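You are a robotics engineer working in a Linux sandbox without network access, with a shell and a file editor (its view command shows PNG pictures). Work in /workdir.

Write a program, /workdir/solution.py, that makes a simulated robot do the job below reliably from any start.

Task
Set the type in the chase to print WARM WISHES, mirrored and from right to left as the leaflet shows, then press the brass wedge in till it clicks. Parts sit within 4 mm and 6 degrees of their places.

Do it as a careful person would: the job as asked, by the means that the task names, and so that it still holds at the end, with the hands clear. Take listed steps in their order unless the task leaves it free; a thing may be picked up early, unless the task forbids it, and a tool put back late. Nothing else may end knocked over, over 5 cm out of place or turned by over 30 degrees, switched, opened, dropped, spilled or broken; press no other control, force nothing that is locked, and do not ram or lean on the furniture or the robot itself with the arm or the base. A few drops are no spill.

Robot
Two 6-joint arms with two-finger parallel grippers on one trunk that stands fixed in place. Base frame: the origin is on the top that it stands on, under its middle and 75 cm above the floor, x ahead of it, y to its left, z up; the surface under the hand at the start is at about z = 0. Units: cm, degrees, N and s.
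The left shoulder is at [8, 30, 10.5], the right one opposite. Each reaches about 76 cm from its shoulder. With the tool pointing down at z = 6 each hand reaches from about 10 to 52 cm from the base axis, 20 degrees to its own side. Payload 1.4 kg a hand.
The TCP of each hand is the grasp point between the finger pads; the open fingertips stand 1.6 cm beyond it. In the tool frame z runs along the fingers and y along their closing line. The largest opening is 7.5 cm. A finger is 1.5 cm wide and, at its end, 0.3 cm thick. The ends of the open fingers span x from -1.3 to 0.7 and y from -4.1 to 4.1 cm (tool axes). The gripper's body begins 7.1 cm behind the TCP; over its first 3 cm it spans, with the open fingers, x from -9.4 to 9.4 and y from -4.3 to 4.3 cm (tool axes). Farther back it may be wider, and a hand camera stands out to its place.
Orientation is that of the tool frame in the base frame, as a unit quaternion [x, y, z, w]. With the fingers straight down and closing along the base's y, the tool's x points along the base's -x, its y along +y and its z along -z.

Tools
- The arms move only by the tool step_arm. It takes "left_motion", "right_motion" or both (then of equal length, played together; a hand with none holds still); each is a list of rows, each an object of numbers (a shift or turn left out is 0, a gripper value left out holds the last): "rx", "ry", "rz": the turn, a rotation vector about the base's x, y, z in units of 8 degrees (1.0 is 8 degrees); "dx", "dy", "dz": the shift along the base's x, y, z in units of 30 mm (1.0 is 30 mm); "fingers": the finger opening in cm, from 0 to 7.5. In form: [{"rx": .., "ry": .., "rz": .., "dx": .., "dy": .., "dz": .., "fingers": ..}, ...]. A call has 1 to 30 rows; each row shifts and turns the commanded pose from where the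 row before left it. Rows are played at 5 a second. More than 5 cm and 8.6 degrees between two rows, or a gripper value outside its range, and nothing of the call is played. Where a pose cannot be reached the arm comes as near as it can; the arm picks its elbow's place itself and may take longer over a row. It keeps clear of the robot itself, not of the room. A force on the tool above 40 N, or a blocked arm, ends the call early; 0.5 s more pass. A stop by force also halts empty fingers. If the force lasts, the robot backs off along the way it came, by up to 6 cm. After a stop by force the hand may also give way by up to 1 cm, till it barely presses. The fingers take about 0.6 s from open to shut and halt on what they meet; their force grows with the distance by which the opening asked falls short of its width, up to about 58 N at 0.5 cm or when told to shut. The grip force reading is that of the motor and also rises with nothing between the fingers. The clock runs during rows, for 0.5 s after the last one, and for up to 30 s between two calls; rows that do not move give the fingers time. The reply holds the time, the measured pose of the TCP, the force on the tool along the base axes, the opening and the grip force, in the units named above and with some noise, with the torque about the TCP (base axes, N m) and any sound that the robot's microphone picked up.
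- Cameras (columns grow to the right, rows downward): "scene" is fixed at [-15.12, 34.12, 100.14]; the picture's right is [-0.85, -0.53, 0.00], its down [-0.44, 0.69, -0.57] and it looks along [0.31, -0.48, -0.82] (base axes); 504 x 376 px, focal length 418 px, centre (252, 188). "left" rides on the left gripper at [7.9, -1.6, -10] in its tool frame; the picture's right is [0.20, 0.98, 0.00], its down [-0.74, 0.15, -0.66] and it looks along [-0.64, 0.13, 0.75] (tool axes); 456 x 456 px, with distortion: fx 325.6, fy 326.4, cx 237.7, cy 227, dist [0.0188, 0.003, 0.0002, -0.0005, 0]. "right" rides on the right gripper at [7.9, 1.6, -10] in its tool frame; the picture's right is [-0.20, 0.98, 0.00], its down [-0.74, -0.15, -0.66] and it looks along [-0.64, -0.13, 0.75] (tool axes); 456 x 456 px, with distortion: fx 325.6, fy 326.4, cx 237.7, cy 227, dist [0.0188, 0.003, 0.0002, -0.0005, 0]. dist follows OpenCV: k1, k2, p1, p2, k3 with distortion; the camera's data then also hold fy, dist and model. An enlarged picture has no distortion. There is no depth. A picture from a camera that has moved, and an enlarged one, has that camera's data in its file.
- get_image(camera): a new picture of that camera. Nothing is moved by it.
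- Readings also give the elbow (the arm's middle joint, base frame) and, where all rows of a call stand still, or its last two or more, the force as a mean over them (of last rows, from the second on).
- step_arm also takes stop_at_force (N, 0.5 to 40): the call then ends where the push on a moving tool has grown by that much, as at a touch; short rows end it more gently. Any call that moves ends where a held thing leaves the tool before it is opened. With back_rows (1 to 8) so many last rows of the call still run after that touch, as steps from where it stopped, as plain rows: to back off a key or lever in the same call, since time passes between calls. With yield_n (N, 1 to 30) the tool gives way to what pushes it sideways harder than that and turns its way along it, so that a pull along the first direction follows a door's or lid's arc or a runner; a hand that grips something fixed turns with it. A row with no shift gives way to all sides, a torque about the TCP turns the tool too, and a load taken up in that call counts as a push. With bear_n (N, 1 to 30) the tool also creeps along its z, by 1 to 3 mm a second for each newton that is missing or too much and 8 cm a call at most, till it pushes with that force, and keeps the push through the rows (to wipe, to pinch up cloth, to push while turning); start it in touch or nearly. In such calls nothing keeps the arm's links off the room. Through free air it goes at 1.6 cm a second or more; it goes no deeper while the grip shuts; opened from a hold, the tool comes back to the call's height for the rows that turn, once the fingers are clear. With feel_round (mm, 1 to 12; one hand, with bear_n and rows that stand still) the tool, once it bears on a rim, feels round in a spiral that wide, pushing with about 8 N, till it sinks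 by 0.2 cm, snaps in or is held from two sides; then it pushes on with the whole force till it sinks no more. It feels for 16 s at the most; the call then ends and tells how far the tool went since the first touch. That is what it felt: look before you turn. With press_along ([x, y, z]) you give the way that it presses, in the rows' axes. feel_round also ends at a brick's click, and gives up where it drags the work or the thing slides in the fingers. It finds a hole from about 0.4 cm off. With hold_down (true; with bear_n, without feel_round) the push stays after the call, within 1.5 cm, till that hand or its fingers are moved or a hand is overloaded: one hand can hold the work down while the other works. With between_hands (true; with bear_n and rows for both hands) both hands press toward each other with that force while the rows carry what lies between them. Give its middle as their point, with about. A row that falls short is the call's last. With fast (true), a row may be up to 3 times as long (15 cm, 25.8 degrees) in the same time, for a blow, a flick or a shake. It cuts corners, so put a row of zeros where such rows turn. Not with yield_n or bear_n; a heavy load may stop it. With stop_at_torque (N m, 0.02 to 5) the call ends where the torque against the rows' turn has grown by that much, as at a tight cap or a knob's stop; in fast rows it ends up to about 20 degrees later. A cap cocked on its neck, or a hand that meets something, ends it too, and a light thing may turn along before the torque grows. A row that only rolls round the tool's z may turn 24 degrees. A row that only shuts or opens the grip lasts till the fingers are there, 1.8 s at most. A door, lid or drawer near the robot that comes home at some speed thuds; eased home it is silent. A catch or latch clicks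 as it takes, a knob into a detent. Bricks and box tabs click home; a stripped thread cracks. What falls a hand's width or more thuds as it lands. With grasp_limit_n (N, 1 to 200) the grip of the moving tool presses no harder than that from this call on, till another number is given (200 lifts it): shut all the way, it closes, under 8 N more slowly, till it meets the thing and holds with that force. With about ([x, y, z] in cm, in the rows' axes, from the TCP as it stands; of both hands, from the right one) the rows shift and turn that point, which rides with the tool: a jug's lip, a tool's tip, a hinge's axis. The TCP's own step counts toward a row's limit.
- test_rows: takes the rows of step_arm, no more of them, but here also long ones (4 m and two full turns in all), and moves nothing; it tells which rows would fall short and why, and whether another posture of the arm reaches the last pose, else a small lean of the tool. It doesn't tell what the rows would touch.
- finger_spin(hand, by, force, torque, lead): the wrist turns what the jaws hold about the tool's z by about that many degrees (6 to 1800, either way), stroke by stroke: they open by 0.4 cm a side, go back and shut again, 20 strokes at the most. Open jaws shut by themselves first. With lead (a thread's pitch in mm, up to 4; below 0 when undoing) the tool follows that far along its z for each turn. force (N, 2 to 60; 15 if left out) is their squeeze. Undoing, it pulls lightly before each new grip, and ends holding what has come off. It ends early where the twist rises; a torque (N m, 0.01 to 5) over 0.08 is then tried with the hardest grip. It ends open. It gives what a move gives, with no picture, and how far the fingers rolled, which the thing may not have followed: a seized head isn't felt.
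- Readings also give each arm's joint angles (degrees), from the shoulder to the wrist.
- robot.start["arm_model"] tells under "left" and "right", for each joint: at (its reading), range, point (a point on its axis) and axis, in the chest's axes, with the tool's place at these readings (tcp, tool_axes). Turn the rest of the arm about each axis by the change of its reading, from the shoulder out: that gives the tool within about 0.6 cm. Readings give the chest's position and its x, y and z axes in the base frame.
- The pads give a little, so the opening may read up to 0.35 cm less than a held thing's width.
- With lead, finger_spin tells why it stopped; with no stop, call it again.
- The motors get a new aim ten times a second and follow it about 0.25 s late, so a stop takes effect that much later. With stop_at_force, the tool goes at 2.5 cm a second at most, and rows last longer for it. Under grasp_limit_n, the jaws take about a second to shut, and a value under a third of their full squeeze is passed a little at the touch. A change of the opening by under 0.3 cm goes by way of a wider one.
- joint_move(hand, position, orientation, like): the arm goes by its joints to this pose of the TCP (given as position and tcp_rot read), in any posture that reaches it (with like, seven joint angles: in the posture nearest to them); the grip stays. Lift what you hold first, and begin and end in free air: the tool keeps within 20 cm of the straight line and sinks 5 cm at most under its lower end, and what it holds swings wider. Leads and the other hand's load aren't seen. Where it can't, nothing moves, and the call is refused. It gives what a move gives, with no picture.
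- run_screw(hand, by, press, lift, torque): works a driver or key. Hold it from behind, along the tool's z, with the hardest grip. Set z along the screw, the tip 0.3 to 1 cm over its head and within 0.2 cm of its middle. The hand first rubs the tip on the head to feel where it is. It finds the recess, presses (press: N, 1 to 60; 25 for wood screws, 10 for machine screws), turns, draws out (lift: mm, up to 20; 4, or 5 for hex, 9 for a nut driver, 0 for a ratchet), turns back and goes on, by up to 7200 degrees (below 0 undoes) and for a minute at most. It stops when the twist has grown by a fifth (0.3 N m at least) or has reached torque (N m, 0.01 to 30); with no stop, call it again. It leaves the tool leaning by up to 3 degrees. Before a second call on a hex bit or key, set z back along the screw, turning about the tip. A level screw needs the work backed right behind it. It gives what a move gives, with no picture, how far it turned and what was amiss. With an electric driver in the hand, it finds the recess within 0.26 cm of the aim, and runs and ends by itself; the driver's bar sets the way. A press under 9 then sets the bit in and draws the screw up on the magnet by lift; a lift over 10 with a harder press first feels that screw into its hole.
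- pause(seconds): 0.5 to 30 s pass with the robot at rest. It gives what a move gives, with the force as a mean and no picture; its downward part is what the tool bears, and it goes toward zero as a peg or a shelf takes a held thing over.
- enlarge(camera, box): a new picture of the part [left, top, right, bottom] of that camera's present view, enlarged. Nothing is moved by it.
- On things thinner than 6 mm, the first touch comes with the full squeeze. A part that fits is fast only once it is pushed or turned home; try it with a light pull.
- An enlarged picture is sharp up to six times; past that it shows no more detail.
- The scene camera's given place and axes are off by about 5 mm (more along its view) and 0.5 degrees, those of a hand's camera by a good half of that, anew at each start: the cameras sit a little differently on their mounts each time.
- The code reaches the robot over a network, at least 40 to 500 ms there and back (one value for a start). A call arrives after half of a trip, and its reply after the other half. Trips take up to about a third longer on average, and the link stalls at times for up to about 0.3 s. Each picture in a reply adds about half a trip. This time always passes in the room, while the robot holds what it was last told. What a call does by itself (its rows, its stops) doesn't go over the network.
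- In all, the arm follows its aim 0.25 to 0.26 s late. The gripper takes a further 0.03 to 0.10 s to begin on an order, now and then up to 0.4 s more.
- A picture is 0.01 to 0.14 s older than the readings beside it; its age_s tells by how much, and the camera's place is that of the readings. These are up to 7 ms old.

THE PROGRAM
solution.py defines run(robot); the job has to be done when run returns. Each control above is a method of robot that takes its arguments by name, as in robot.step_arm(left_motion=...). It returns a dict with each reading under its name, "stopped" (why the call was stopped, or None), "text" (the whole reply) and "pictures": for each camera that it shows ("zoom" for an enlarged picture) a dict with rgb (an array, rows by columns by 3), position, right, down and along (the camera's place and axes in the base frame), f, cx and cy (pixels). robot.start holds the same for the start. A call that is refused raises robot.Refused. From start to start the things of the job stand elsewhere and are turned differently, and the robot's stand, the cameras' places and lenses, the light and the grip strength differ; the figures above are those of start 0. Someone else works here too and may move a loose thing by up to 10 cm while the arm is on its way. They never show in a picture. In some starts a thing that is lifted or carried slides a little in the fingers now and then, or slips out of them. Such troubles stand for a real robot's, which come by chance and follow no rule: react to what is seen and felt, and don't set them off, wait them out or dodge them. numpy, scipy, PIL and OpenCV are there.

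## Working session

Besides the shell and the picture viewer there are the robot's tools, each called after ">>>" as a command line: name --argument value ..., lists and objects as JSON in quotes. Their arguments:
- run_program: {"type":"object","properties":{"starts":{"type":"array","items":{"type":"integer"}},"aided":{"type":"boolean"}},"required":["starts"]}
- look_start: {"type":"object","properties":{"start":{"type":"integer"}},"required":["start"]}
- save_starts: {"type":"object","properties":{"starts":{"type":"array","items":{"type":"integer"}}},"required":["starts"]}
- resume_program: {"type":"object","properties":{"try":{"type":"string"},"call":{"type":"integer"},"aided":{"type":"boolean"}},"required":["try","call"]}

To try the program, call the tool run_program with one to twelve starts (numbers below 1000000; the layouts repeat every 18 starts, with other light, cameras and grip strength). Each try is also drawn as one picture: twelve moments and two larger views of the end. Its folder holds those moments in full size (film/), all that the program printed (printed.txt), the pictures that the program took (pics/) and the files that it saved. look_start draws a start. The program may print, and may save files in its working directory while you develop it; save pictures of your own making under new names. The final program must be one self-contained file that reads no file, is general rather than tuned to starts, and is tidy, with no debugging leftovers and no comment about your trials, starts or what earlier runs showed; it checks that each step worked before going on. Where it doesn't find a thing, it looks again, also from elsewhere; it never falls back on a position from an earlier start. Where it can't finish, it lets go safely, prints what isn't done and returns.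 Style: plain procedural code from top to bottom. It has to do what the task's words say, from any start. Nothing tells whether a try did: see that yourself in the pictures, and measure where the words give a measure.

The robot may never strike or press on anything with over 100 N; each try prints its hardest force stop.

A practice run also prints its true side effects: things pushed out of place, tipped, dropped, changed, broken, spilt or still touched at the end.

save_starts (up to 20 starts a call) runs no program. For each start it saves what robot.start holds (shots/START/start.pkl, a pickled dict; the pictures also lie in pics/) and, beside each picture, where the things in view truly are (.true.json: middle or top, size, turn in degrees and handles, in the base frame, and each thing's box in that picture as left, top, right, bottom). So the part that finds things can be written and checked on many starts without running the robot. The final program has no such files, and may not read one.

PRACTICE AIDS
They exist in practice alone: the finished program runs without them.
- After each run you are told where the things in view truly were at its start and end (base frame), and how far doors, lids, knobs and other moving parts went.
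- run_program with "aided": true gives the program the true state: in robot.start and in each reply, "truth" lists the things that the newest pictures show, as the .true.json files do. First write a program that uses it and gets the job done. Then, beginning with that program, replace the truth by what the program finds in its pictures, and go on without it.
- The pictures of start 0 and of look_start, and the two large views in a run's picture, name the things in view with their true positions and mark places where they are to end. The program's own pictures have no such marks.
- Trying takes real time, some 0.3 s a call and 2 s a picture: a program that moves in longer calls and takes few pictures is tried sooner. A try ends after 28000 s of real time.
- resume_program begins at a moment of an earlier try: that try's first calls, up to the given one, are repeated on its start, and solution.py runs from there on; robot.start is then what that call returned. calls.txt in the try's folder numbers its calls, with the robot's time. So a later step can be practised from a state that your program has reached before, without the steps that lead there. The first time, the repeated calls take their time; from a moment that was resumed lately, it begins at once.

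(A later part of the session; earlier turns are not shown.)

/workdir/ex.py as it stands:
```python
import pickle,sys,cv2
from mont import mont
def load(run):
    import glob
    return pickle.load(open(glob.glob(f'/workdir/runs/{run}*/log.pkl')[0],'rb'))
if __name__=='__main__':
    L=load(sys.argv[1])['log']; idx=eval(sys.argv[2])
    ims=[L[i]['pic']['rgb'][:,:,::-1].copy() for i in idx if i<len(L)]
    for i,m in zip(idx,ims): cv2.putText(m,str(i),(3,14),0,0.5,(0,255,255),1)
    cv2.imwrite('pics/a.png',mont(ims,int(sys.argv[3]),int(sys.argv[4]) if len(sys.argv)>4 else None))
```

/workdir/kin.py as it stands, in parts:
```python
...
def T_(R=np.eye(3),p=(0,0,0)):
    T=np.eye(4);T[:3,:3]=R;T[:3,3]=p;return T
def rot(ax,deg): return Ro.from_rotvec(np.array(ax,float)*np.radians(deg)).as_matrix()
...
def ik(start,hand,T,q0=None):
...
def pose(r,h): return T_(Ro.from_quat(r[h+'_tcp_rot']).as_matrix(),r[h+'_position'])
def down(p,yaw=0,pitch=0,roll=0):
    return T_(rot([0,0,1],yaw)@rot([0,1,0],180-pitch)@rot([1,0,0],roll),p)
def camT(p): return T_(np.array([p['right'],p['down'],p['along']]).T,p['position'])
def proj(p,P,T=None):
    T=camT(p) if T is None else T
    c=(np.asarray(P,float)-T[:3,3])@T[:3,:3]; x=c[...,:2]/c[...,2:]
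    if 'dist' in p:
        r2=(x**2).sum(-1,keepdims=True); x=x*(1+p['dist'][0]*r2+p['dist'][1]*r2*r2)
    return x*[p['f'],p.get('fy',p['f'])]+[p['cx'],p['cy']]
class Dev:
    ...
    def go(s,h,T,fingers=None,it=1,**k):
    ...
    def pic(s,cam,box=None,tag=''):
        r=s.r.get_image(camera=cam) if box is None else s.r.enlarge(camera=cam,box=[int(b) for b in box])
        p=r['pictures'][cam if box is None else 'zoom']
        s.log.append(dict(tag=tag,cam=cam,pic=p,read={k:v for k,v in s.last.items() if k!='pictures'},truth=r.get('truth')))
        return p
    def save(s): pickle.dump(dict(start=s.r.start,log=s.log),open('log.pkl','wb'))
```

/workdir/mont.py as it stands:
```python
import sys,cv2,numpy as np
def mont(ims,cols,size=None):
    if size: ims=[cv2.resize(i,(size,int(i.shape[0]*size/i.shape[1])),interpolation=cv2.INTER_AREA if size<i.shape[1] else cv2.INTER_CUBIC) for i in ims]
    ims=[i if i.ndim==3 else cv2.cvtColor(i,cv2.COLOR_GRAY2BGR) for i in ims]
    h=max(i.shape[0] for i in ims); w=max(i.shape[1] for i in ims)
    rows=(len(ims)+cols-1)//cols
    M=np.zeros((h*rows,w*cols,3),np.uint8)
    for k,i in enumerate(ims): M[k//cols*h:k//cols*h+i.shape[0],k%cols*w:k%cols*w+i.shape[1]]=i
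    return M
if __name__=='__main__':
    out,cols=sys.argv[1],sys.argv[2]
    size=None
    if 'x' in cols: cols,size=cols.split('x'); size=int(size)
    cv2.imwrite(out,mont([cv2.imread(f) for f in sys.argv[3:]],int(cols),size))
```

View /workdir/pics/a.png

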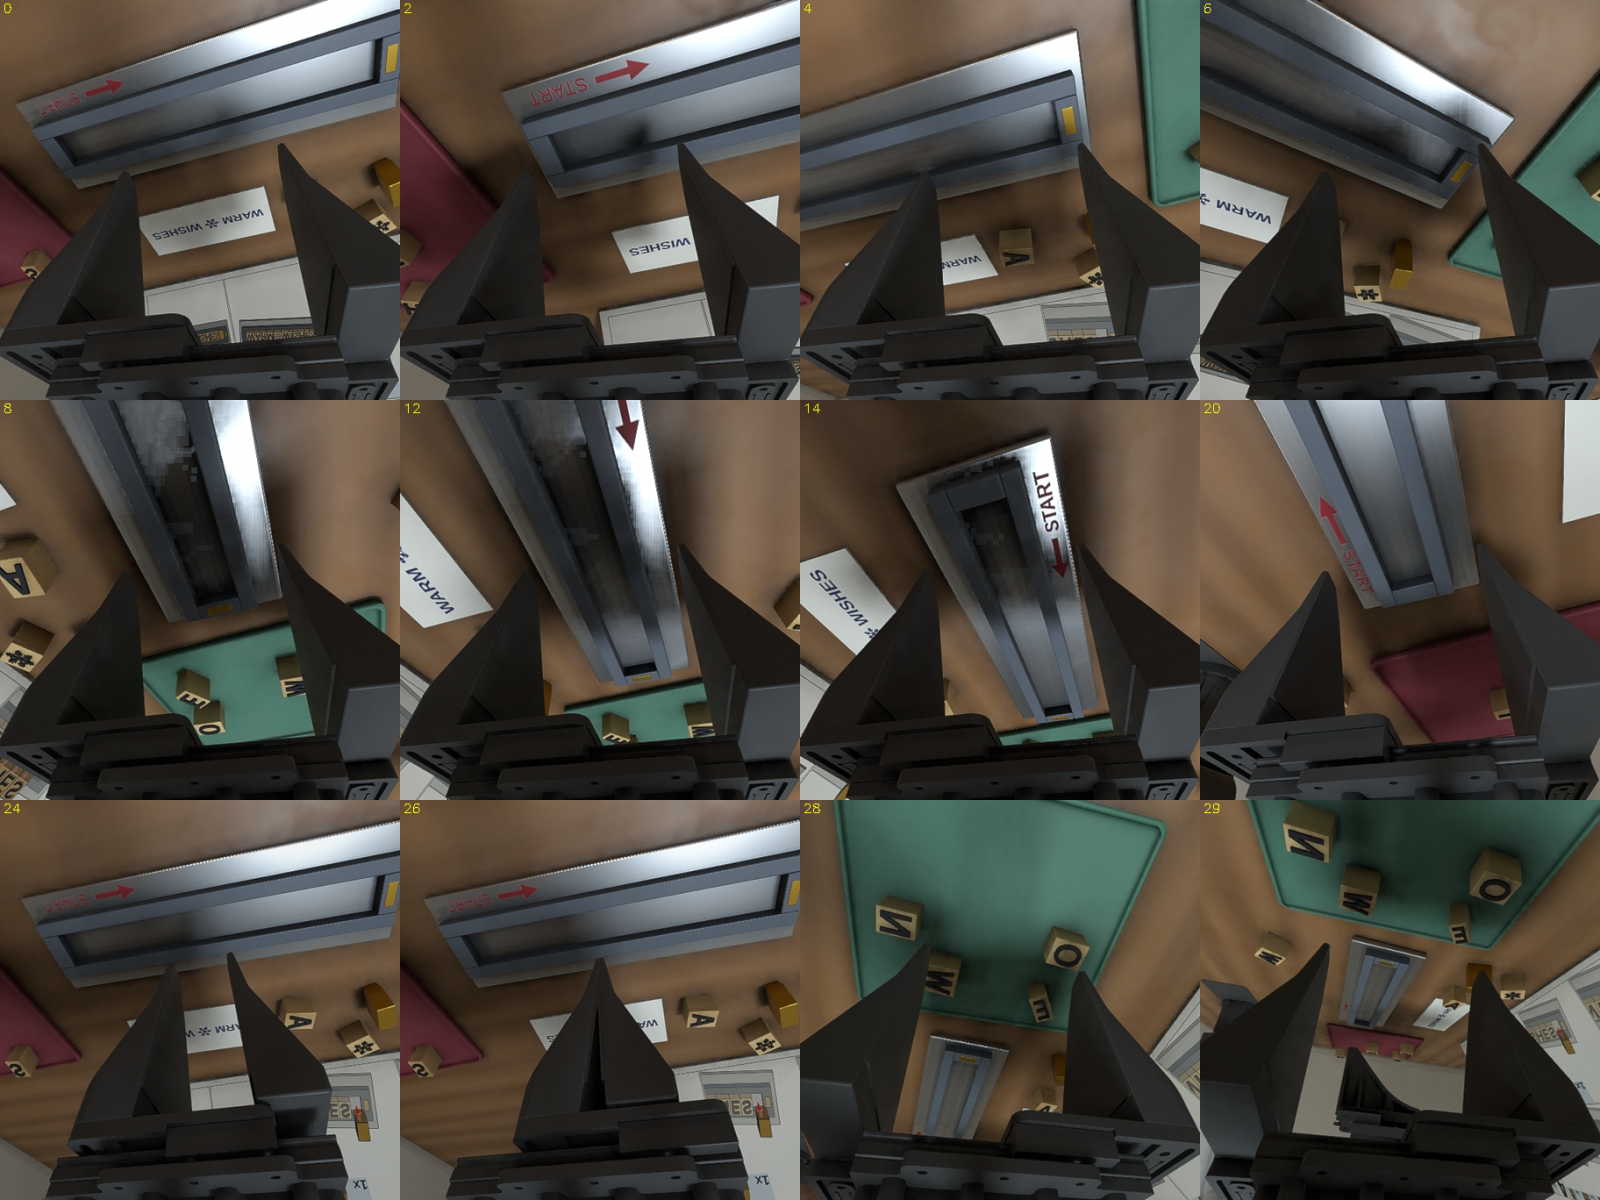

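```bash
cd /workdir; python3 ex.py 005 "[3,5,15,21,25,27]" 3 530
```

```text
(no output)
```

View /workdir/pics/a.png

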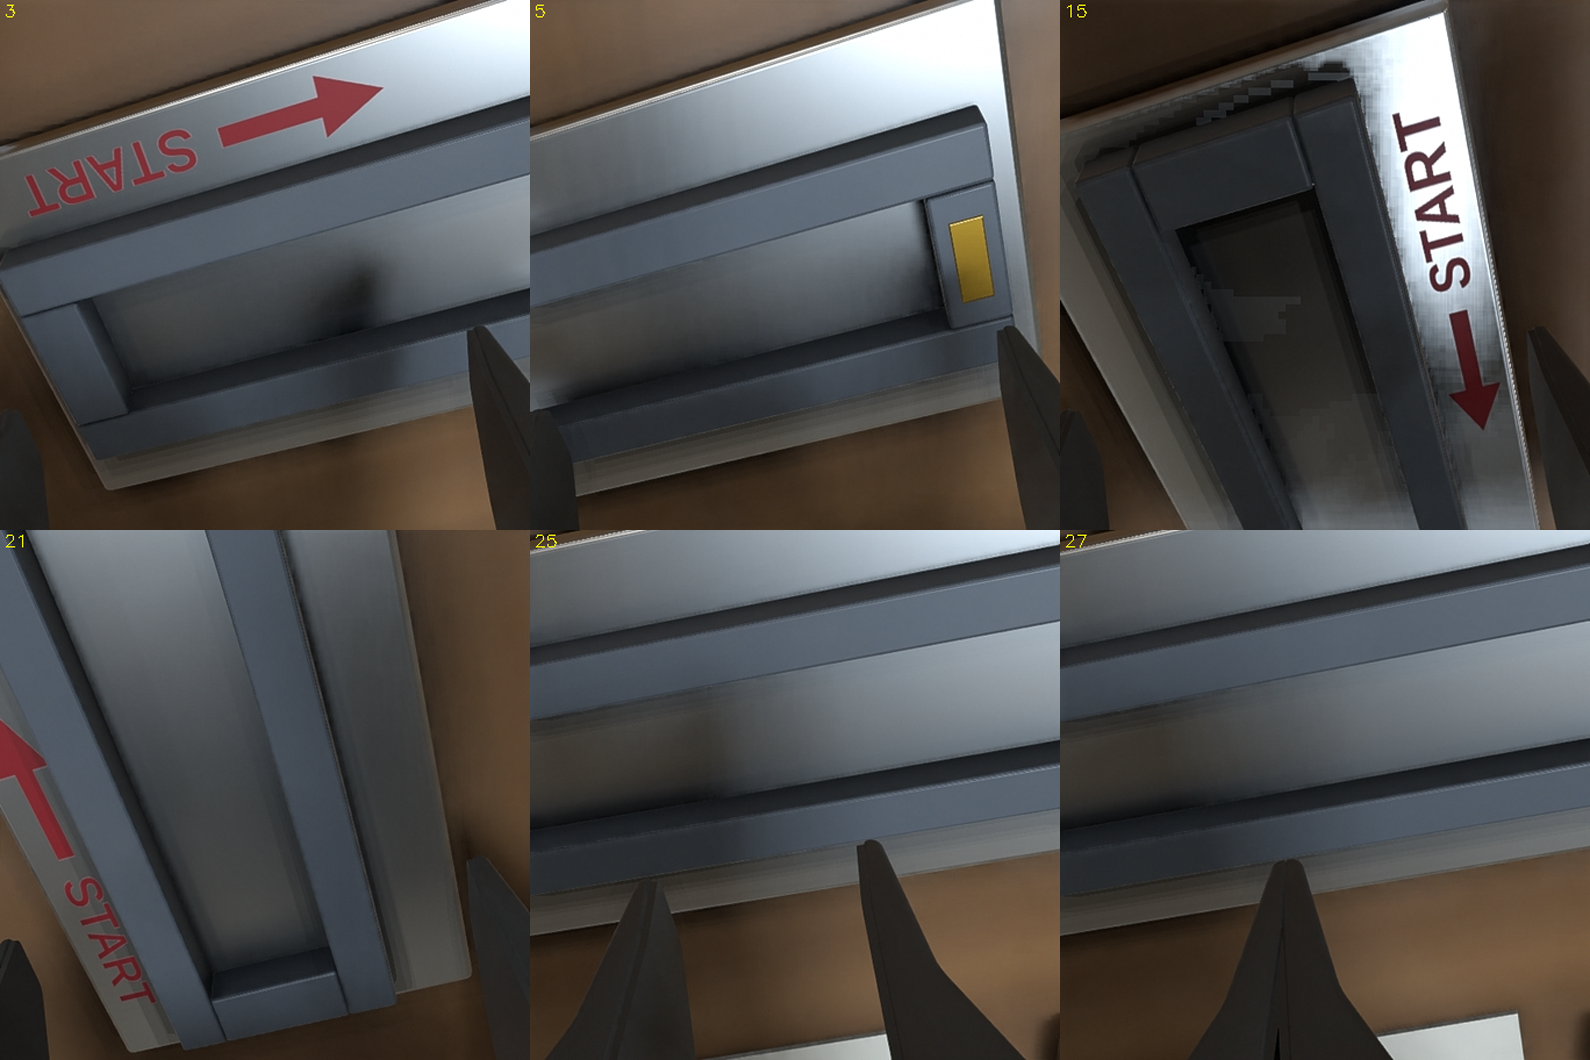

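```bash
cd /workdir; cat > prog.py <<'E'
def run(robot):
    D=Dev(robot); h='right'
    S=robot.start['pictures']['scene']
    p=np.array([27.,-8,14])
    v=p-S['position']; v/=np.linalg.norm(v); az=np.degrees(np.arctan2(v[1],v[0])); el=np.degrees(np.arcsin(-v[2]))
    print(az,el)
    D.go(h,down([30,-20,10]))
    for y,lean,f in [(0,0,7.5),(90,0,7.5),(0,35,7.5),(90,35,7.5),(90,35,2.6),(0,35,2.6),(45,35,2.6),(180,35,7.5)]:
        a=np.array([-np.sin(np.radians(az)),np.cos(np.radians(az)),0])
        T=down(p,az+y); T[:3,:3]=rot(a,lean)@T[:3,:3]
        q,ok=ik(robot.start,h,T); print(y,lean,q,ok)
        if not ok: continue
        D.go(h,T,fingers=f,it=2)
        c=proj(S,(T@[-1,0,-8,1])[:3]); D.pic('scene',np.r_[c-[100,75],c+[100,75]])
        c=proj(S,(T@[0,0,-1,1])[:3]); D.pic('scene',np.r_[c-[40,30],c+[40,30]])
    D.save()
E
cat kin.py prog.py > solution.py
```

```text
(no output)
```

>>> run_program --starts '[7]' --aided true

```text
start 7: the program ran to its end; ended at 41 s after 33 calls; force stops 0; side effects: none; picture: runs/006_start7/film.png
truly, at the start (base frame, cm): type chase middle [26.0, -12.2, 0.9], turned -89.0 degrees; letter w block middle [50.1, 11.2, 1.2], turned 7.0 degrees; letter a block middle [5.2, -44.9, 1.2], turned 79.0 degrees; letter r block middle [44.4, -2.1, 1.2], turned 8.0 degrees; letter w block middle [33.9, -23.8, 1.2], turned -13.0 degrees; letter i block middle [18.2, -1.3, 1.2], turned 21.0 degrees; letter s block middle [16.7, -21.0, 1.2], turned 47.0 degrees; letter h block middle [43.4, -38.0, 1.2], turned -91.0 degrees; letter e block middle [9.8, -0.3, 1.2], turned 9.0 degrees; letter s block middle [33.2, -16.3, 1.2], turned 135.0 degrees; brass wedge middle [33.5, -11.1, 1.6], turned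 -37.0 degrees; round album tag middle [44.5, 34.0, 1.8], turned -86.0 degrees; paper leaf spray middle [31.0, 32.5, 1.1], turned -90.0 degrees; leaf rest middle [31.0, 32.5, 0.4], turned -90.0 degrees; snowflake stud middle [32.8, 39.5, 0.4], turned -90.0 degrees; printed proof card middle [40.5, -18.0, 0.1], turned -93.0 degrees
truly, at the end (base frame, cm): type chase middle [26.0, -12.2, 0.9], turned -89.0 degrees; letter w block middle [50.1, 11.2, 1.2], turned 7.0 degrees; letter a block middle [5.2, -44.9, 1.2], turned 79.0 degrees; letter r block middle [44.4, -2.1, 1.2], turned 8.0 degrees; letter m block middle [15.3, -37.0, 1.2], turned 85.0 degrees; snowflake block middle [25.2, 26.6, 1.2], turned -34.0 degrees; letter w block middle [33.9, -23.8, 1.2], turned -13.0 degrees; letter i block middle [18.2, -1.3, 1.2], turned 21.0 degrees; letter s block middle [16.7, -21.0, 1.2], turned 47.0 degrees; letter h block middle [43.4, -38.0, 1.2], turned -91.0 degrees; letter e block middle [9.8, -0.3, 1.2], turned 9.0 degrees; letter s block middle [33.2, -16.3, 1.2], turned 135.0 degrees; brass wedge middle [33.5, -11.1, 1.6], turned -37.0 degrees; round album tag middle [44.5, 34.0, 1.8], turned -86.0 degrees; paper leaf spray middle [31.0, 32.5, 1.1], turned -90.0 degrees; leaf rest middle [31.0, 32.5, 0.4], turned -90.0 degrees
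-42.07392866166944 36.53691569028293
0 0 [38.13  7.99 92.6  79.42 90.   80.21] True
90 0 [46.53 16.95 81.61 81.45 90.   -1.4 ] True
0 35 [23.21 18.86 92.35 85.1  58.59 60.67] True
None ['right hand out of reach, approached as far as the arm can: row 5 (row 5: joint 4 at its end (1 is at the shoulder); short by 0.2 cm and 3.0 degrees)']
None ['right hand out of reach, approached as far as the arm can: row 2 (row 2: joint 4 at its end (1 is at the shoulder); short by 0.2 cm and 7.0 degrees)']
90 35 [ 31.3   23.55  79.78  87.99  56.66 -20.02] True
90 35 [ 31.3   23.55  79.78  87.99  56.66 -20.02] True
None ['right hand out of reach, approached as far as the arm can: row 1 (row 1: joint 4 at its end (1 is at the shoulder); short by 0.4 cm and 1.0 degrees)']
0 35 [23.21 18.86 92.35 85.1  58.59 60.67] True
45 35 [26.82 23.59 83.97 86.59 57.65 19.77] True
180 35 [  35.35   11.06   90.28   87.32   55.95 -105.23] True
```

```bash
cd /workdir; python3 ex.py 006 "[0,4,6,8,10,14,5,7,9]" 3
```

```text
(no output)
```

View /workdir/pics/a.png

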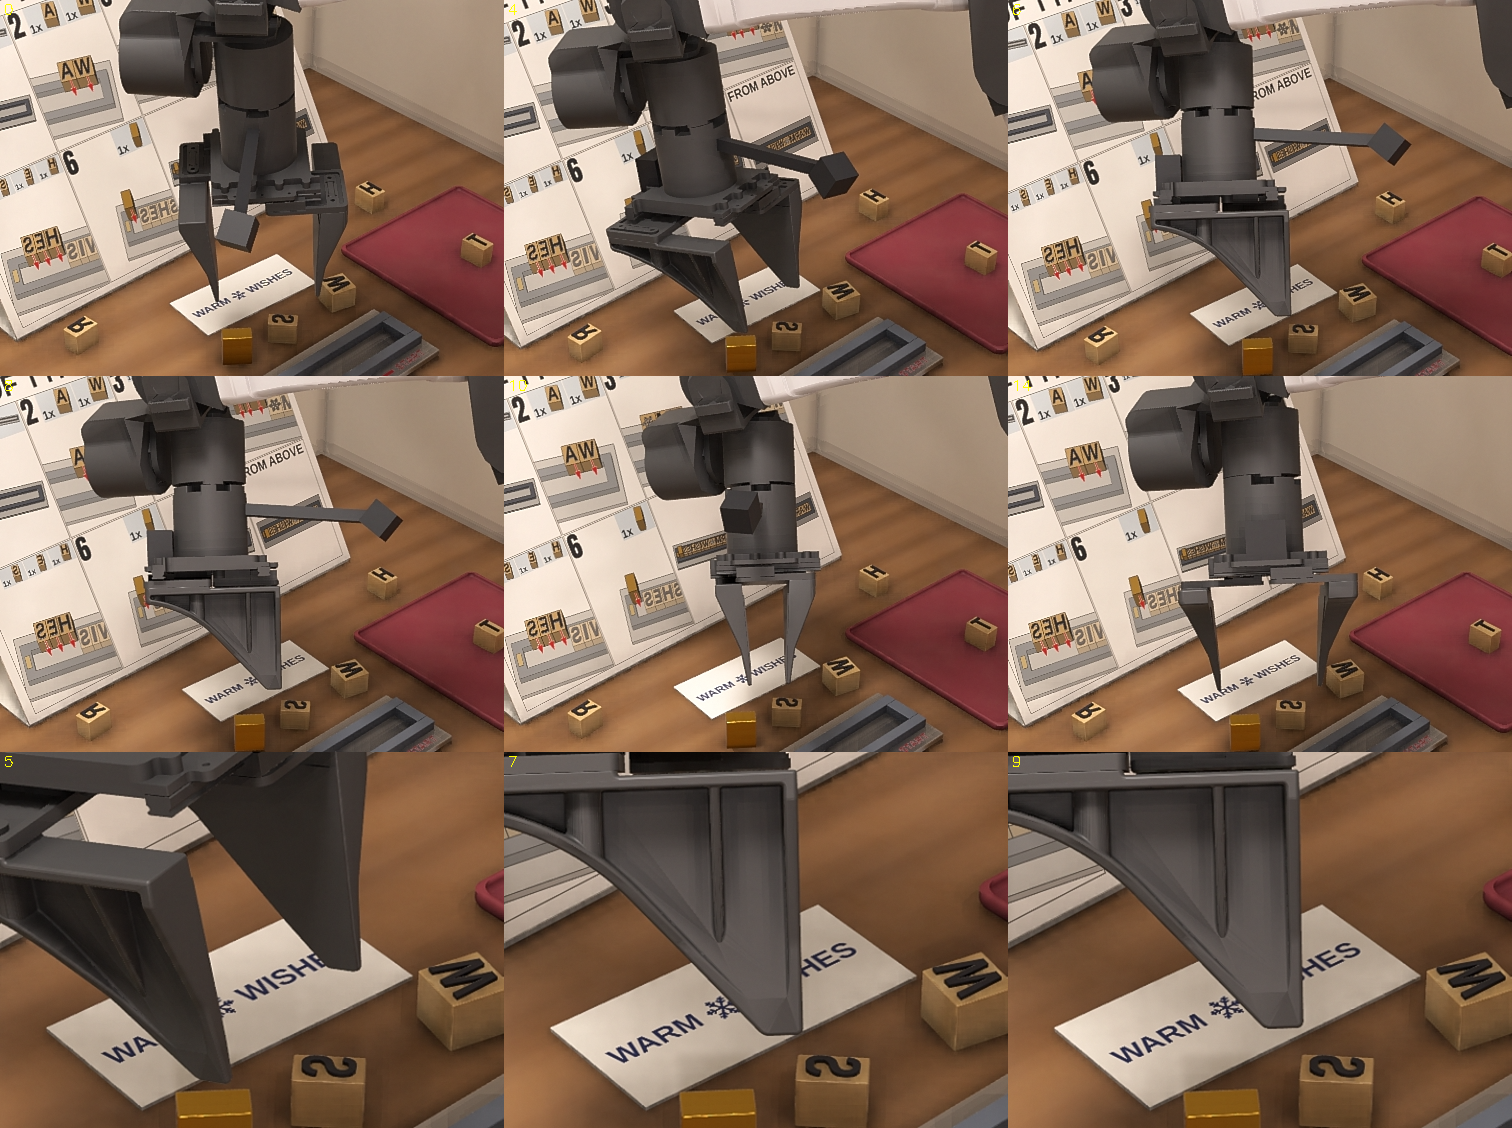

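```bash
cd /workdir
cat > edge0.py <<'E'
from kin import *
def box_edges(lo,hi,step,skip=lambda a,b:False):
    out=[]
    for ax in range(3):
        u,v=(ax+1)%3,(ax+2)%3
        for su in (0,1):
            for sv in (0,1):
                a=np.array(lo,float);a[u]=(lo,hi)[su][u];a[v]=(lo,hi)[sv][v];b=a.copy();b[ax]=hi[ax]
                if not skip(a,b): out.append((a,b))
    return out
def pieces(segs,step,counts=None):
    P=[];D=[];I=[];cn=[]
    for k,(a,b) in enumerate(segs):
        a=np.array(a,float);b=np.array(b,float)
        n=max(1,int(round(np.linalg.norm(b-a)/step))) if counts is None else counts[k]; cn.append(n)
        for i in range(n): P.append(a+(b-a)*(i+.5)/n);D.append((b-a)/n*0.4);I.append(k)
    return np.array(P),np.array(D),np.array(I),cn
def blocked(P,eye,boxes):
    d=eye-P; hit=np.zeros(len(P),bool)
    for lo,hi in boxes:
        with np.errstate(all='ignore'):
            t1=(np.array(lo)+.02-P)/d;t2=(np.array(hi)-.02-P)/d
        tn=np.minimum(t1,t2).max(1);tf=np.maximum(t1,t2).min(1)
        hit|=(tn<tf)&(tf>0)&(tn<1)
    return hit
G0=dict(pl=12.85,pw=4.0,pt=0.6,ol=12.25,ow=2.6,il=11.05,iw=1.4,h=1.8,bx=11.65,bw=0.35,bl=0.95,y0=0.0)
def chase_model(g):
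    pl,pw,pt,ol,ow,il,iw,h,y0=[g[k] for k in 'pl pw pt ol ow il iw h y0'.split()]
    def rect(x0,x1,ya,yb,z): c=[(x0,ya,z),(x1,ya,z),(x1,yb,z),(x0,yb,z)];return [(c[i],c[(i+1)%4]) for i in range(4)]
    segs=rect(-pl,pl,-pw,pw,pt)+rect(-ol,ol,y0-ow,y0+ow,h)+rect(-il,il,y0-iw,y0+iw,h)+rect(-ol,ol,y0-ow,y0+ow,pt)+rect(-il,il,y0-iw,y0+iw,pt)+rect(-g['bx']-g['bw'],-g['bx']+g['bw'],y0-g['bl'],y0+g['bl'],h)
    boxes=[((-pl,-pw,0),(pl,pw,pt)),((-ol,y0-ow,0),(ol,y0-iw,h)),((-ol,y0+iw,0),(ol,y0+ow,h)),((-ol,y0-ow,0),(-il,y0+ow,h)),((il,y0-ow,0),(ol,y0+ow,h))]
    return segs,boxes
def finger_mask(p,Tt,w,grow=0.35):
    m=np.zeros(p['rgb'].shape[:2],np.uint8)
    for s in (-1,1):
        pts=[(x,s*(w/2+y),z) for x,z,t in [(.7+grow,1.6+grow,.3),(-.3-grow,1.6+grow,.3),(.7+grow,-5.5,2.6),(-7,-5.5,2.6)] for y in (-grow,t+grow)]
        uv=proj(p,np.array(pts)@Tt[:3,:3].T+Tt[:3,3]); cv2.fillConvexPoly(m,cv2.convexHull(uv.astype(np.int32)),1)
    pts=[(x,y,z) for x in (1.2,-9.4) for y in (-6.5,6.5) for z in (-5.2,-8)]
    uv=proj(p,np.array(pts)@Tt[:3,:3].T+Tt[:3,3]); cv2.fillConvexPoly(m,cv2.convexHull(uv.astype(np.int32)),1)
    return m
def logim(p):
    L=np.log(cv2.GaussianBlur(p['rgb'].astype(np.float32),(0,0),0.8)+12)
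    return np.dstack([L.mean(2),2*(L[...,2]-L[...,0]),2*(L[...,1]-(L[...,0]+L[...,2])/2)])
def pin(p,C): return C[...,:2]/C[...,2:]*p['f']+[p['cx']-.5,p['cy']-.5]
def app(T,P): return P@T[:3,:3].T+T[:3,3]
def profiles(p,T,P,D,boxes,R):
    eye=np.linalg.inv(T)[:3,3]; C=app(T,P); u=pin(p,C); d=pin(p,app(T,P+D))-u
    n=np.c_[-d[:,1],d[:,0]]; n/=np.linalg.norm(n,axis=1,keepdims=True)+1e-9
    H,W=p['mask'].shape
    ok=~blocked(P,eye,boxes)&(C[:,2]>3)&(u>3).all(1)&(u<[W-4,H-4]).all(1)
    t=np.arange(-R-1,R+2); s=np.linspace(-1,1,7)
    g=(u[:,None,None]+t[None,:,None,None]*n[:,None,None]+s[None,None,:,None]*d[:,None,None]).astype(np.float32).reshape(len(P),-1,2)
    v=cv2.remap(p['L'],g,None,cv2.INTER_LINEAR,borderMode=cv2.BORDER_REPLICATE).reshape(len(P),len(t),7,3).mean(2)
    m=cv2.remap(p['mask'],g,None,cv2.INTER_NEAREST,borderValue=1).reshape(len(P),len(t),7).max(2)
    e=np.linalg.norm(v[:,2:]-v[:,:-2],axis=2)/2*(1-m[:,1:-1]); ok&=m[:,R+1]==0
    return ok,C,u,n,e
def peaks(e,K=10):
    a,b,c=e[:,:-2],e[:,1:-1],e[:,2:]
    s=np.where((b>a)&(b>=c)&(a>0)&(c>0),b,0); i=np.argsort(-s,1)[:,:K]; g=lambda x:np.take_along_axis(x,i,1)
    t=i+1-(e.shape[1]-1)/2+np.clip((g(a)-g(c))/(2*(g(a)-2*g(b)+g(c))-1e-9),-.5,.5)
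    s=g(s); return t,s**2/(s**2+0.02**2)
def jac(p,C,n,piv):
    f=p['f']; g=np.c_[n*f/C[:,2:],-(n*C[:,:2]).sum(1)*f/C[:,2]**2]
    return np.c_[g,np.cross(C-piv,g)]
def step(T,d,piv):
    R=Ro.from_rotvec(d[3:]).as_matrix(); return T_(R,piv-R@piv+d[:3])@T
def fit(p,T,P,D,boxes,piv,sd,rng=np.random.default_rng(0)):
    sd=np.array(sd,float)
    for it,(k,ns) in enumerate([(1,6000),(.4,3000),(.15,1000),(.05,200)]):
        ok,C,u,n,e=profiles(p,T,P,D,boxes,4); Jm=jac(p,C,n,piv)[ok]*sd*k
        sp=np.sqrt((Jm**2).sum(1)); R=int(np.clip(2.5*np.median(sp),6,120))
        ok,C,u,n,e=profiles(p,T,P,D,boxes,R); Jm=jac(p,C,n,piv)[ok]*sd*k; t,s=peaks(e[ok],14)
        sig=max(1.5,np.median(sp)/7); grid=np.arange(-R,R+1)
        tab=(s[:,None]*np.exp(-(grid[None,:,None]-t[:,None])**2/2/sig**2)).max(2); tab[:,[0,-1]]=0
        X=rng.normal(size=(ns,6)); X[0]=0
        sc=tab[np.arange(len(t)),np.clip(np.rint(X@Jm.T).astype(int)+R,0,2*R)].sum(1)-.3*(X**2).sum(1)
        X=X[np.argsort(-sc)[:60]]
        for sg in np.geomspace(sig*1.3,1.2,12):
            r=t[None]-(X@Jm.T)[:,:,None]; w=s*np.exp(-r**2/2/sg**2); j=w.argmax(2)[...,None]
            w=np.take_along_axis(w,j,2)[...,0]; r=np.take_along_axis(r,j,2)[...,0]
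            A=np.einsum('hi,ia,ib->hab',w,Jm,Jm)/sg**2+np.eye(6)*.6; X=X+np.linalg.solve(A,((w*r)@Jm/sg**2-.6*X)[...,None])[...,0]
        b=np.argmax(w.sum(1)-.3*(X**2).sum(1)); T=step(T,X[b]*sd*k,piv)
    return T,w[b].mean(),ok.sum()
def draw(p,T,P,D,boxes,z=1):
    im=cv2.resize(p['rgb'][:,:,::-1],None,fx=z,fy=z,interpolation=cv2.INTER_CUBIC); ok=profiles(p,T,P,D,boxes,2)[0]
    for a,b in zip(pin(p,app(T,P-D*.5))[ok],pin(p,app(T,P+D*.5))[ok]): cv2.line(im,tuple(np.rint(((a+.5)*z-.5)*16).astype(int)),tuple(np.rint(((b+.5)*z-.5)*16).astype(int)),(0,255,0),1,cv2.LINE_AA,4)
    return im
E
cat > t1.py <<'E'
from edge0 import *
from ex import load
from mont import mont
L=load('005')['log']; Tc=T_(rot([0,0,1],-95),[28.9,-13.4,0])
segs,boxes=chase_model(G0); P,D,I,cn=pieces(segs,1.0)
ims=[];out={}
for i in range(0,28,2):
    l=L[i];p=l['pic'];Tt=pose(l['read'],l['cam']); p['L']=logim(p);p['mask']=finger_mask(p,Tt,l['read'][l['cam']+'_gripper_width'])
    T0=np.linalg.inv(camT(p))@Tc; piv=(np.linalg.inv(camT(p))@Tt)[:3,3]
    T,q,n=fit(p,T0,P,D,boxes,piv,[.6,.6,.6,.05,.05,.05]); out[i]=T
    E=Tc@np.linalg.inv(T)@np.linalg.inv(camT(p))
    print(i,round(q,2),n,app(E,Tt[:3,3])-Tt[:3,3],Ro.from_matrix(E[:3,:3]).as_rotvec(degrees=True),l['read']['right_joint angles'])
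    ims.append(draw(p,T,P,D,boxes))
cv2.imwrite('pics/a.png',mont(ims[:12],4,400)); pickle.dump(out,open('t1.pkl','wb'))
E
time python3 t1.py
```

```text
0 0.68 198 [-0.01 -0.02  0.42] [ 0.85  1.52 -4.43] [30.7, 10.0, 0.0, 99.5, 70.5, 89.9, 36.0]
2 0.66 115 [0.01 0.56 0.78] [ 0.95  3.48 -4.27] [17.0, 3.2, 0.0, 116.4, 60.5, 90.0, 22.1]
4 0.69 139 [0.2  0.07 0.59] [ 0.03  3.89 -4.72] [40.9, 22.6, 0.0, 92.0, 65.0, 90.1, 45.8]
6 0.7 115 [-0.2   0.14 -0.4 ] [-0.82 -0.29 -4.93] [45.6, 26.0, 0.0, 87.5, 66.6, 90.3, 5.9]
8 0.69 102 [-0.55 -0.57  0.08] [-1.58  0.47 -4.95] [50.4, 25.1, 0.0, 91.3, 63.9, 90.1, -34.8]
10 0.68 134 [-1.09 -0.39  0.69] [-1.99 -0.42 -4.91] [46.3, 15.8, 0.0, 92.0, 72.1, 89.8, -38.7]
12 0.66 139 [-0.61  0.61  0.26] [-0.57  0.27 -4.89] [42.2, 11.2, 0.0, 109.6, 59.3, 90.2, -42.8]
14 0.7 140 [-0.77 -0.4   0.31] [ 0.48  0.28 -4.83] [29.7, 0.1, 0.0, 121.6, 58.1, 89.7, -55.2]
16 0.74 91 [-0.38  0.03 -0.18] [ 0.07 -0.32 -4.83] [24.1, 4.4, 0.0, 117.4, 58.1, 90.1, -15.9]
18 0.58 93 [0.46 0.2  0.52] [ 1.53  1.92 -4.35] [11.8, -0.8, 0.0, 122.7, 58.1, 89.9, 61.9]
20 0.67 96 [ 0.58 -0.18  0.75] [ 1.82 -1.41 -5.15] [10.9, -8.5, 0.0, 129.8, 58.7, 90.1, 106.0]
22 0.74 107 [0.5  0.08 0.87] [-0.86  2.13 -4.48] [32.6, 17.6, 0.0, 91.6, 86.9, 78.0, 35.7]
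24 0.62 204 [0.06 0.44 0.79] [ 0.56  3.07 -4.29] [31.6, 9.1, 0.0, 100.8, 70.6, 89.9, 31.3]
26 0.62 207 [0.06 0.43 0.85] [ 0.69  3.36 -4.26] [31.3, 7.8, 0.0, 102.2, 69.9, 89.9, 31.2]
real	0m2.009s
user	0m3.315s
sys	0m0.164s
```

View /workdir/pics/a.png

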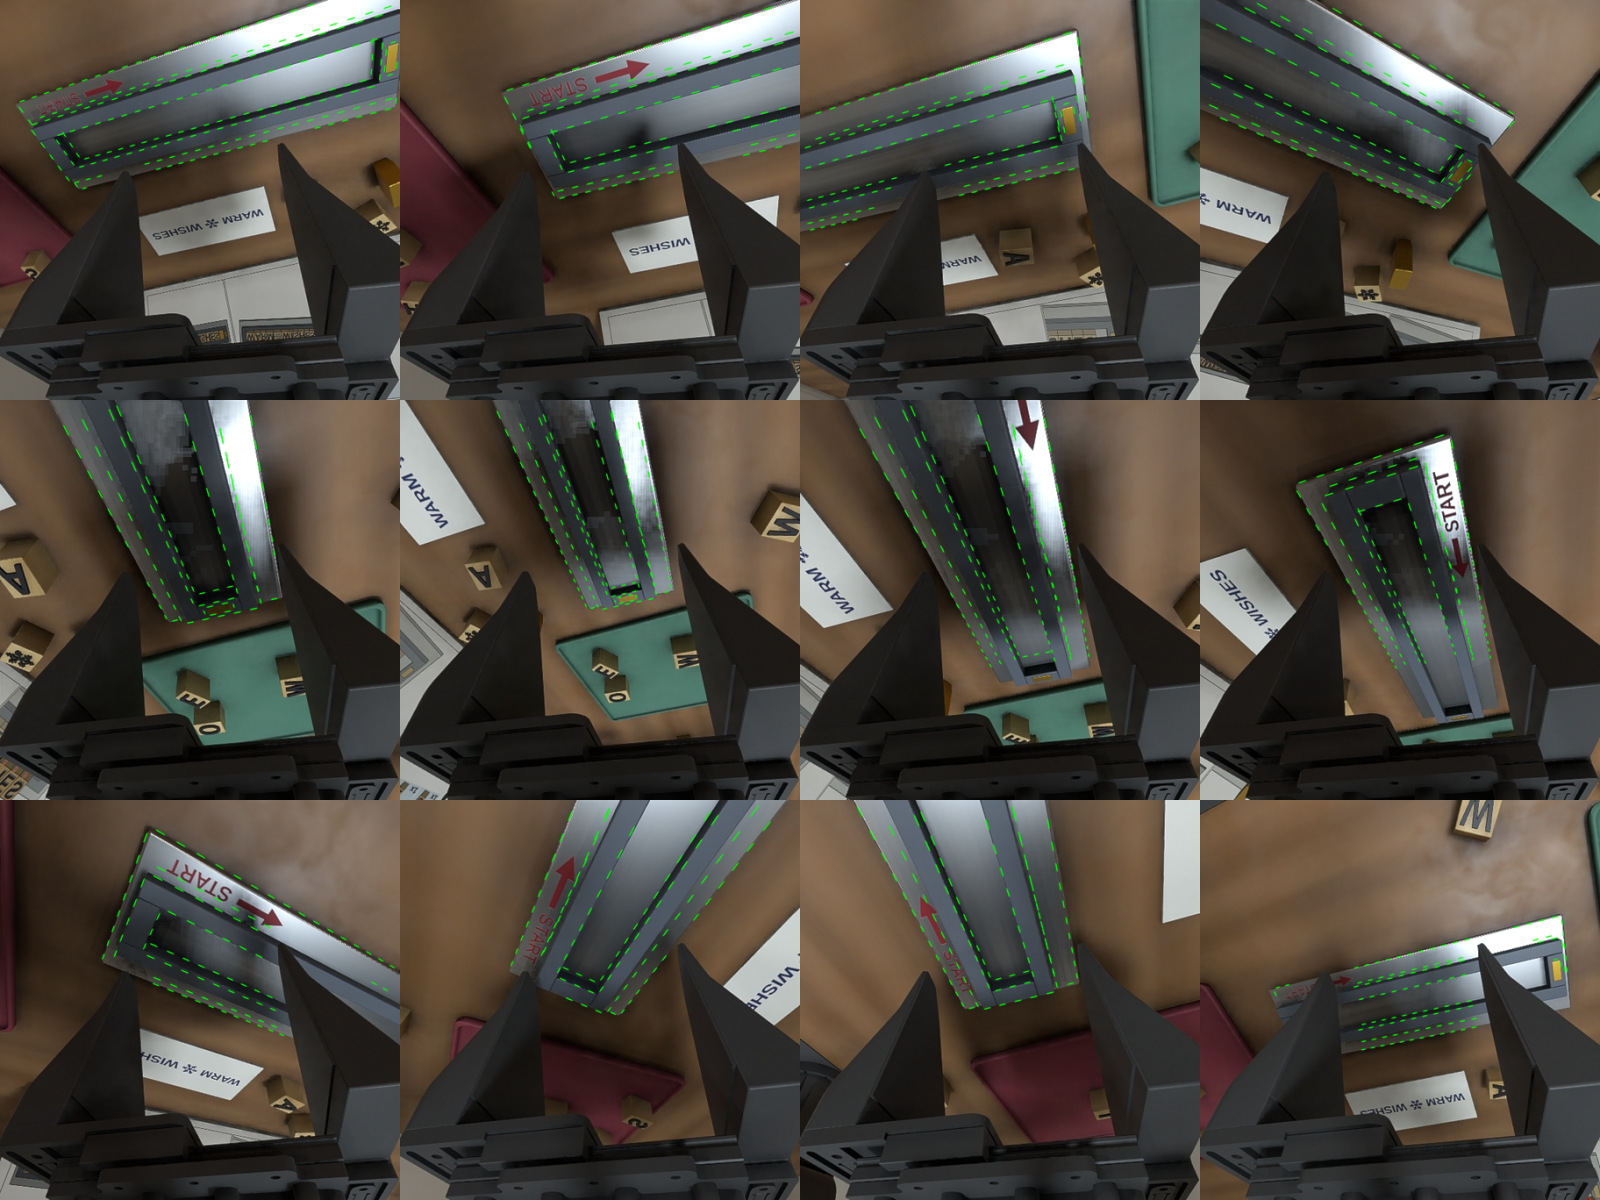

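```bash
cd /workdir; cat > t2.py <<'E'
from edge0 import *
from ex import load
from mont import mont
import sys
L=load('005')['log']; Tc=T_(rot([0,0,1],-95),[28.9,-13.4,0]); out=pickle.load(open('t1.pkl','rb'))
for l in L[:28]:
    p=l['pic'];Tt=pose(l['read'],l['cam']); p['L']=logim(p);p['mask']=finger_mask(p,Tt,l['read'][l['cam']+'_gripper_width'])
keys='pt ol ow il iw bx bw bl'.split()
def solve(g,Ts,sgs):
    segs,boxes=chase_model(g); cn=pieces(segs,1.0)[3]
    for sg in sgs:
        segs,boxes=chase_model(g); P,D,I,_=pieces(segs,1.0,cn)
        dP=[(pieces(chase_model({**g,k:g[k]+1})[0],1,cn)[0]-P) for k in keys]
        n=len(Ts); A=np.eye(6*n+len(keys))*1e-1; b=np.zeros(len(A)); tot=0; res=[]
        for vi,(i,T) in enumerate(Ts.items()):
            for p,z in ((L[i]['pic'],1),(L[i+1]['pic'],1.6)):
                ok,C,u,nn,e=profiles(p,T,P,D,boxes,16); t,s=peaks(e); Jm=jac(p,C,nn,np.array([0,0,15.]))
                Jg=np.array([(Jm[:,:3]*(d@T[:3,:3].T)).sum(1) for d in dP]).T
                w=s*np.exp(-t**2/2/(sg*z)**2); j=w.argmax(1); w=w[np.arange(len(w)),j]*ok; r=t[np.arange(len(w)),j]
                F=np.zeros((len(w),len(A))); F[:,6*vi:6*vi+6]=Jm; F[:,6*n:]=Jg
                A+=F.T@(F*w[:,None]); b+=F.T@(w*r); tot+=w.sum()
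        x=np.linalg.solve(A,b)
        Ts={i:step(T,x[6*vi:6*vi+6],np.array([0,0,15.])) for vi,(i,T) in enumerate(Ts.items())}
        g={**g,**{k:g[k]+x[6*n+a] for a,k in enumerate(keys)}}
    return g,Ts,tot
best=None
for pt,iw,ow in [(.6,1.4,2.6),(.8,1.4,2.6),(1.0,1.4,2.6),(.4,1.4,2.6)]:
    g={**G0,'pt':pt,'iw':iw,'ow':ow}
    Ts={i:out[i] for i in range(0,28,2)}
    for rep in range(2):
        segs,boxes=chase_model(g); P,D,I,cn=pieces(segs,1.0)
        Ts={i:fit(L[i]['pic'],T,P,D,boxes,np.array([0,0,15.]),[.3,.3,.3,.03,.03,.03])[0] for i,T in Ts.items()}
        g,Ts,tot=solve(g,Ts,[3,3,2.5,2,2,1.5,1.5,1,1,1,1,1])
    print({k:round(float(v),3) for k,v in g.items()},tot)
    if best is None or tot>best[2]: best=g,Ts,tot
g,Ts,_=best; segs,boxes=chase_model(g); P,D,I,cn=pieces(segs,1.0)
for i,T in Ts.items():
    l=L[i];p=l['pic'];Tt=pose(l['read'],l['cam']);E=Tc@np.linalg.inv(T)@np.linalg.inv(camT(p))
    print(i,app(E,Tt[:3,3])-Tt[:3,3],Ro.from_matrix(E[:3,:3]).as_rotvec(degrees=True),l['read']['right_joint angles'])
cv2.imwrite('pics/a.png',mont([draw(L[i+1]['pic'],Ts[i],P,D,boxes,1.5) for i in (2,4,14,20)],2))
E
time python3 t2.py
```

```text
{'pl': 12.85, 'pw': 4.0, 'pt': 0.887, 'ol': 12.329, 'ow': 2.645, 'il': 11.129, 'iw': 1.37, 'h': 1.8, 'bx': 11.757, 'bw': 0.3, 'bl': 0.823, 'y0': 0.0} 2105.2662215478576
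{'pl': 12.85, 'pw': 4.0, 'pt': 0.908, 'ol': 12.328, 'ow': 2.616, 'il': 11.124, 'iw': 1.374, 'h': 1.8, 'bx': 11.757, 'bw': 0.301, 'bl': 0.841, 'y0': 0.0} 2069.687476270109
{'pl': 12.85, 'pw': 4.0, 'pt': 0.917, 'ol': 12.33, 'ow': 2.596, 'il': 11.125, 'iw': 1.373, 'h': 1.8, 'bx': 11.76, 'bw': 0.3, 'bl': 0.838, 'y0': 0.0} 2043.4573611807969
{'pl': 12.85, 'pw': 4.0, 'pt': 0.882, 'ol': 12.343, 'ow': 2.652, 'il': 11.13, 'iw': 1.371, 'h': 1.8, 'bx': 11.763, 'bw': 0.3, 'bl': 0.822, 'y0': 0.0} 2112.1024222510955
0 [-0.34  0.11  0.51] [ 0.49 -0.66 -4.46] [30.7, 10.0, 0.0, 99.5, 70.5, 89.9, 36.0]
2 [-0.23  0.39  0.56] [ 0.42 -0.29 -4.41] [17.0, 3.2, 0.0, 116.4, 60.5, 90.0, 22.1]
4 [-0.04  0.23  0.32] [-0.24 -0.37 -4.69] [40.9, 22.6, 0.0, 92.0, 65.0, 90.1, 45.8]
6 [-0.5  -0.08  0.29] [-0.83 -0.48 -5.05] [45.6, 26.0, 0.0, 87.5, 66.6, 90.3, 5.9]
8 [-0.58 -1.14  0.58] [ 0.15  1.46 -4.57] [50.4, 25.1, 0.0, 91.3, 63.9, 90.1, -34.8]
10 [-1.17 -0.87  1.11] [-1.1  -0.51 -5.59] [46.3, 15.8, 0.0, 92.0, 72.1, 89.8, -38.7]
12 [-0.6   0.62  0.73] [-0.48  1.11 -4.82] [42.2, 11.2, 0.0, 109.6, 59.3, 90.2, -42.8]
14 [-0.84 -0.56  0.53] [ 0.13 -0.44 -4.76] [29.7, 0.1, 0.0, 121.6, 58.1, 89.7, -55.2]
16 [-0.68  0.    0.63] [-0.28  0.21 -4.91] [24.1, 4.4, 0.0, 117.4, 58.1, 90.1, -15.9]
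18 [0.28 1.44 1.74] [-1.23  3.12 -5.43] [11.8, -0.8, 0.0, 122.7, 58.1, 89.9, 61.9]
20 [ 0.73 -0.02  0.91] [ 0.77  0.11 -4.86] [10.9, -8.5, 0.0, 129.8, 58.7, 90.1, 106.0]
22 [-0.09  0.42  0.22] [-1.14 -1.77 -4.61] [32.6, 17.6, 0.0, 91.6, 86.9, 78.0, 35.7]
24 [-0.36  0.3   0.49] [ 0.08 -0.26 -4.39] [31.6, 9.1, 0.0, 100.8, 70.6, 89.9, 31.3]
26 [-0.38  0.27  0.5 ] [ 0.2  -0.19 -4.38] [31.3, 7.8, 0.0, 102.2, 69.9, 89.9, 31.2]
real	0m23.587s
user	0m45.731s
sys	0m0.206s
```

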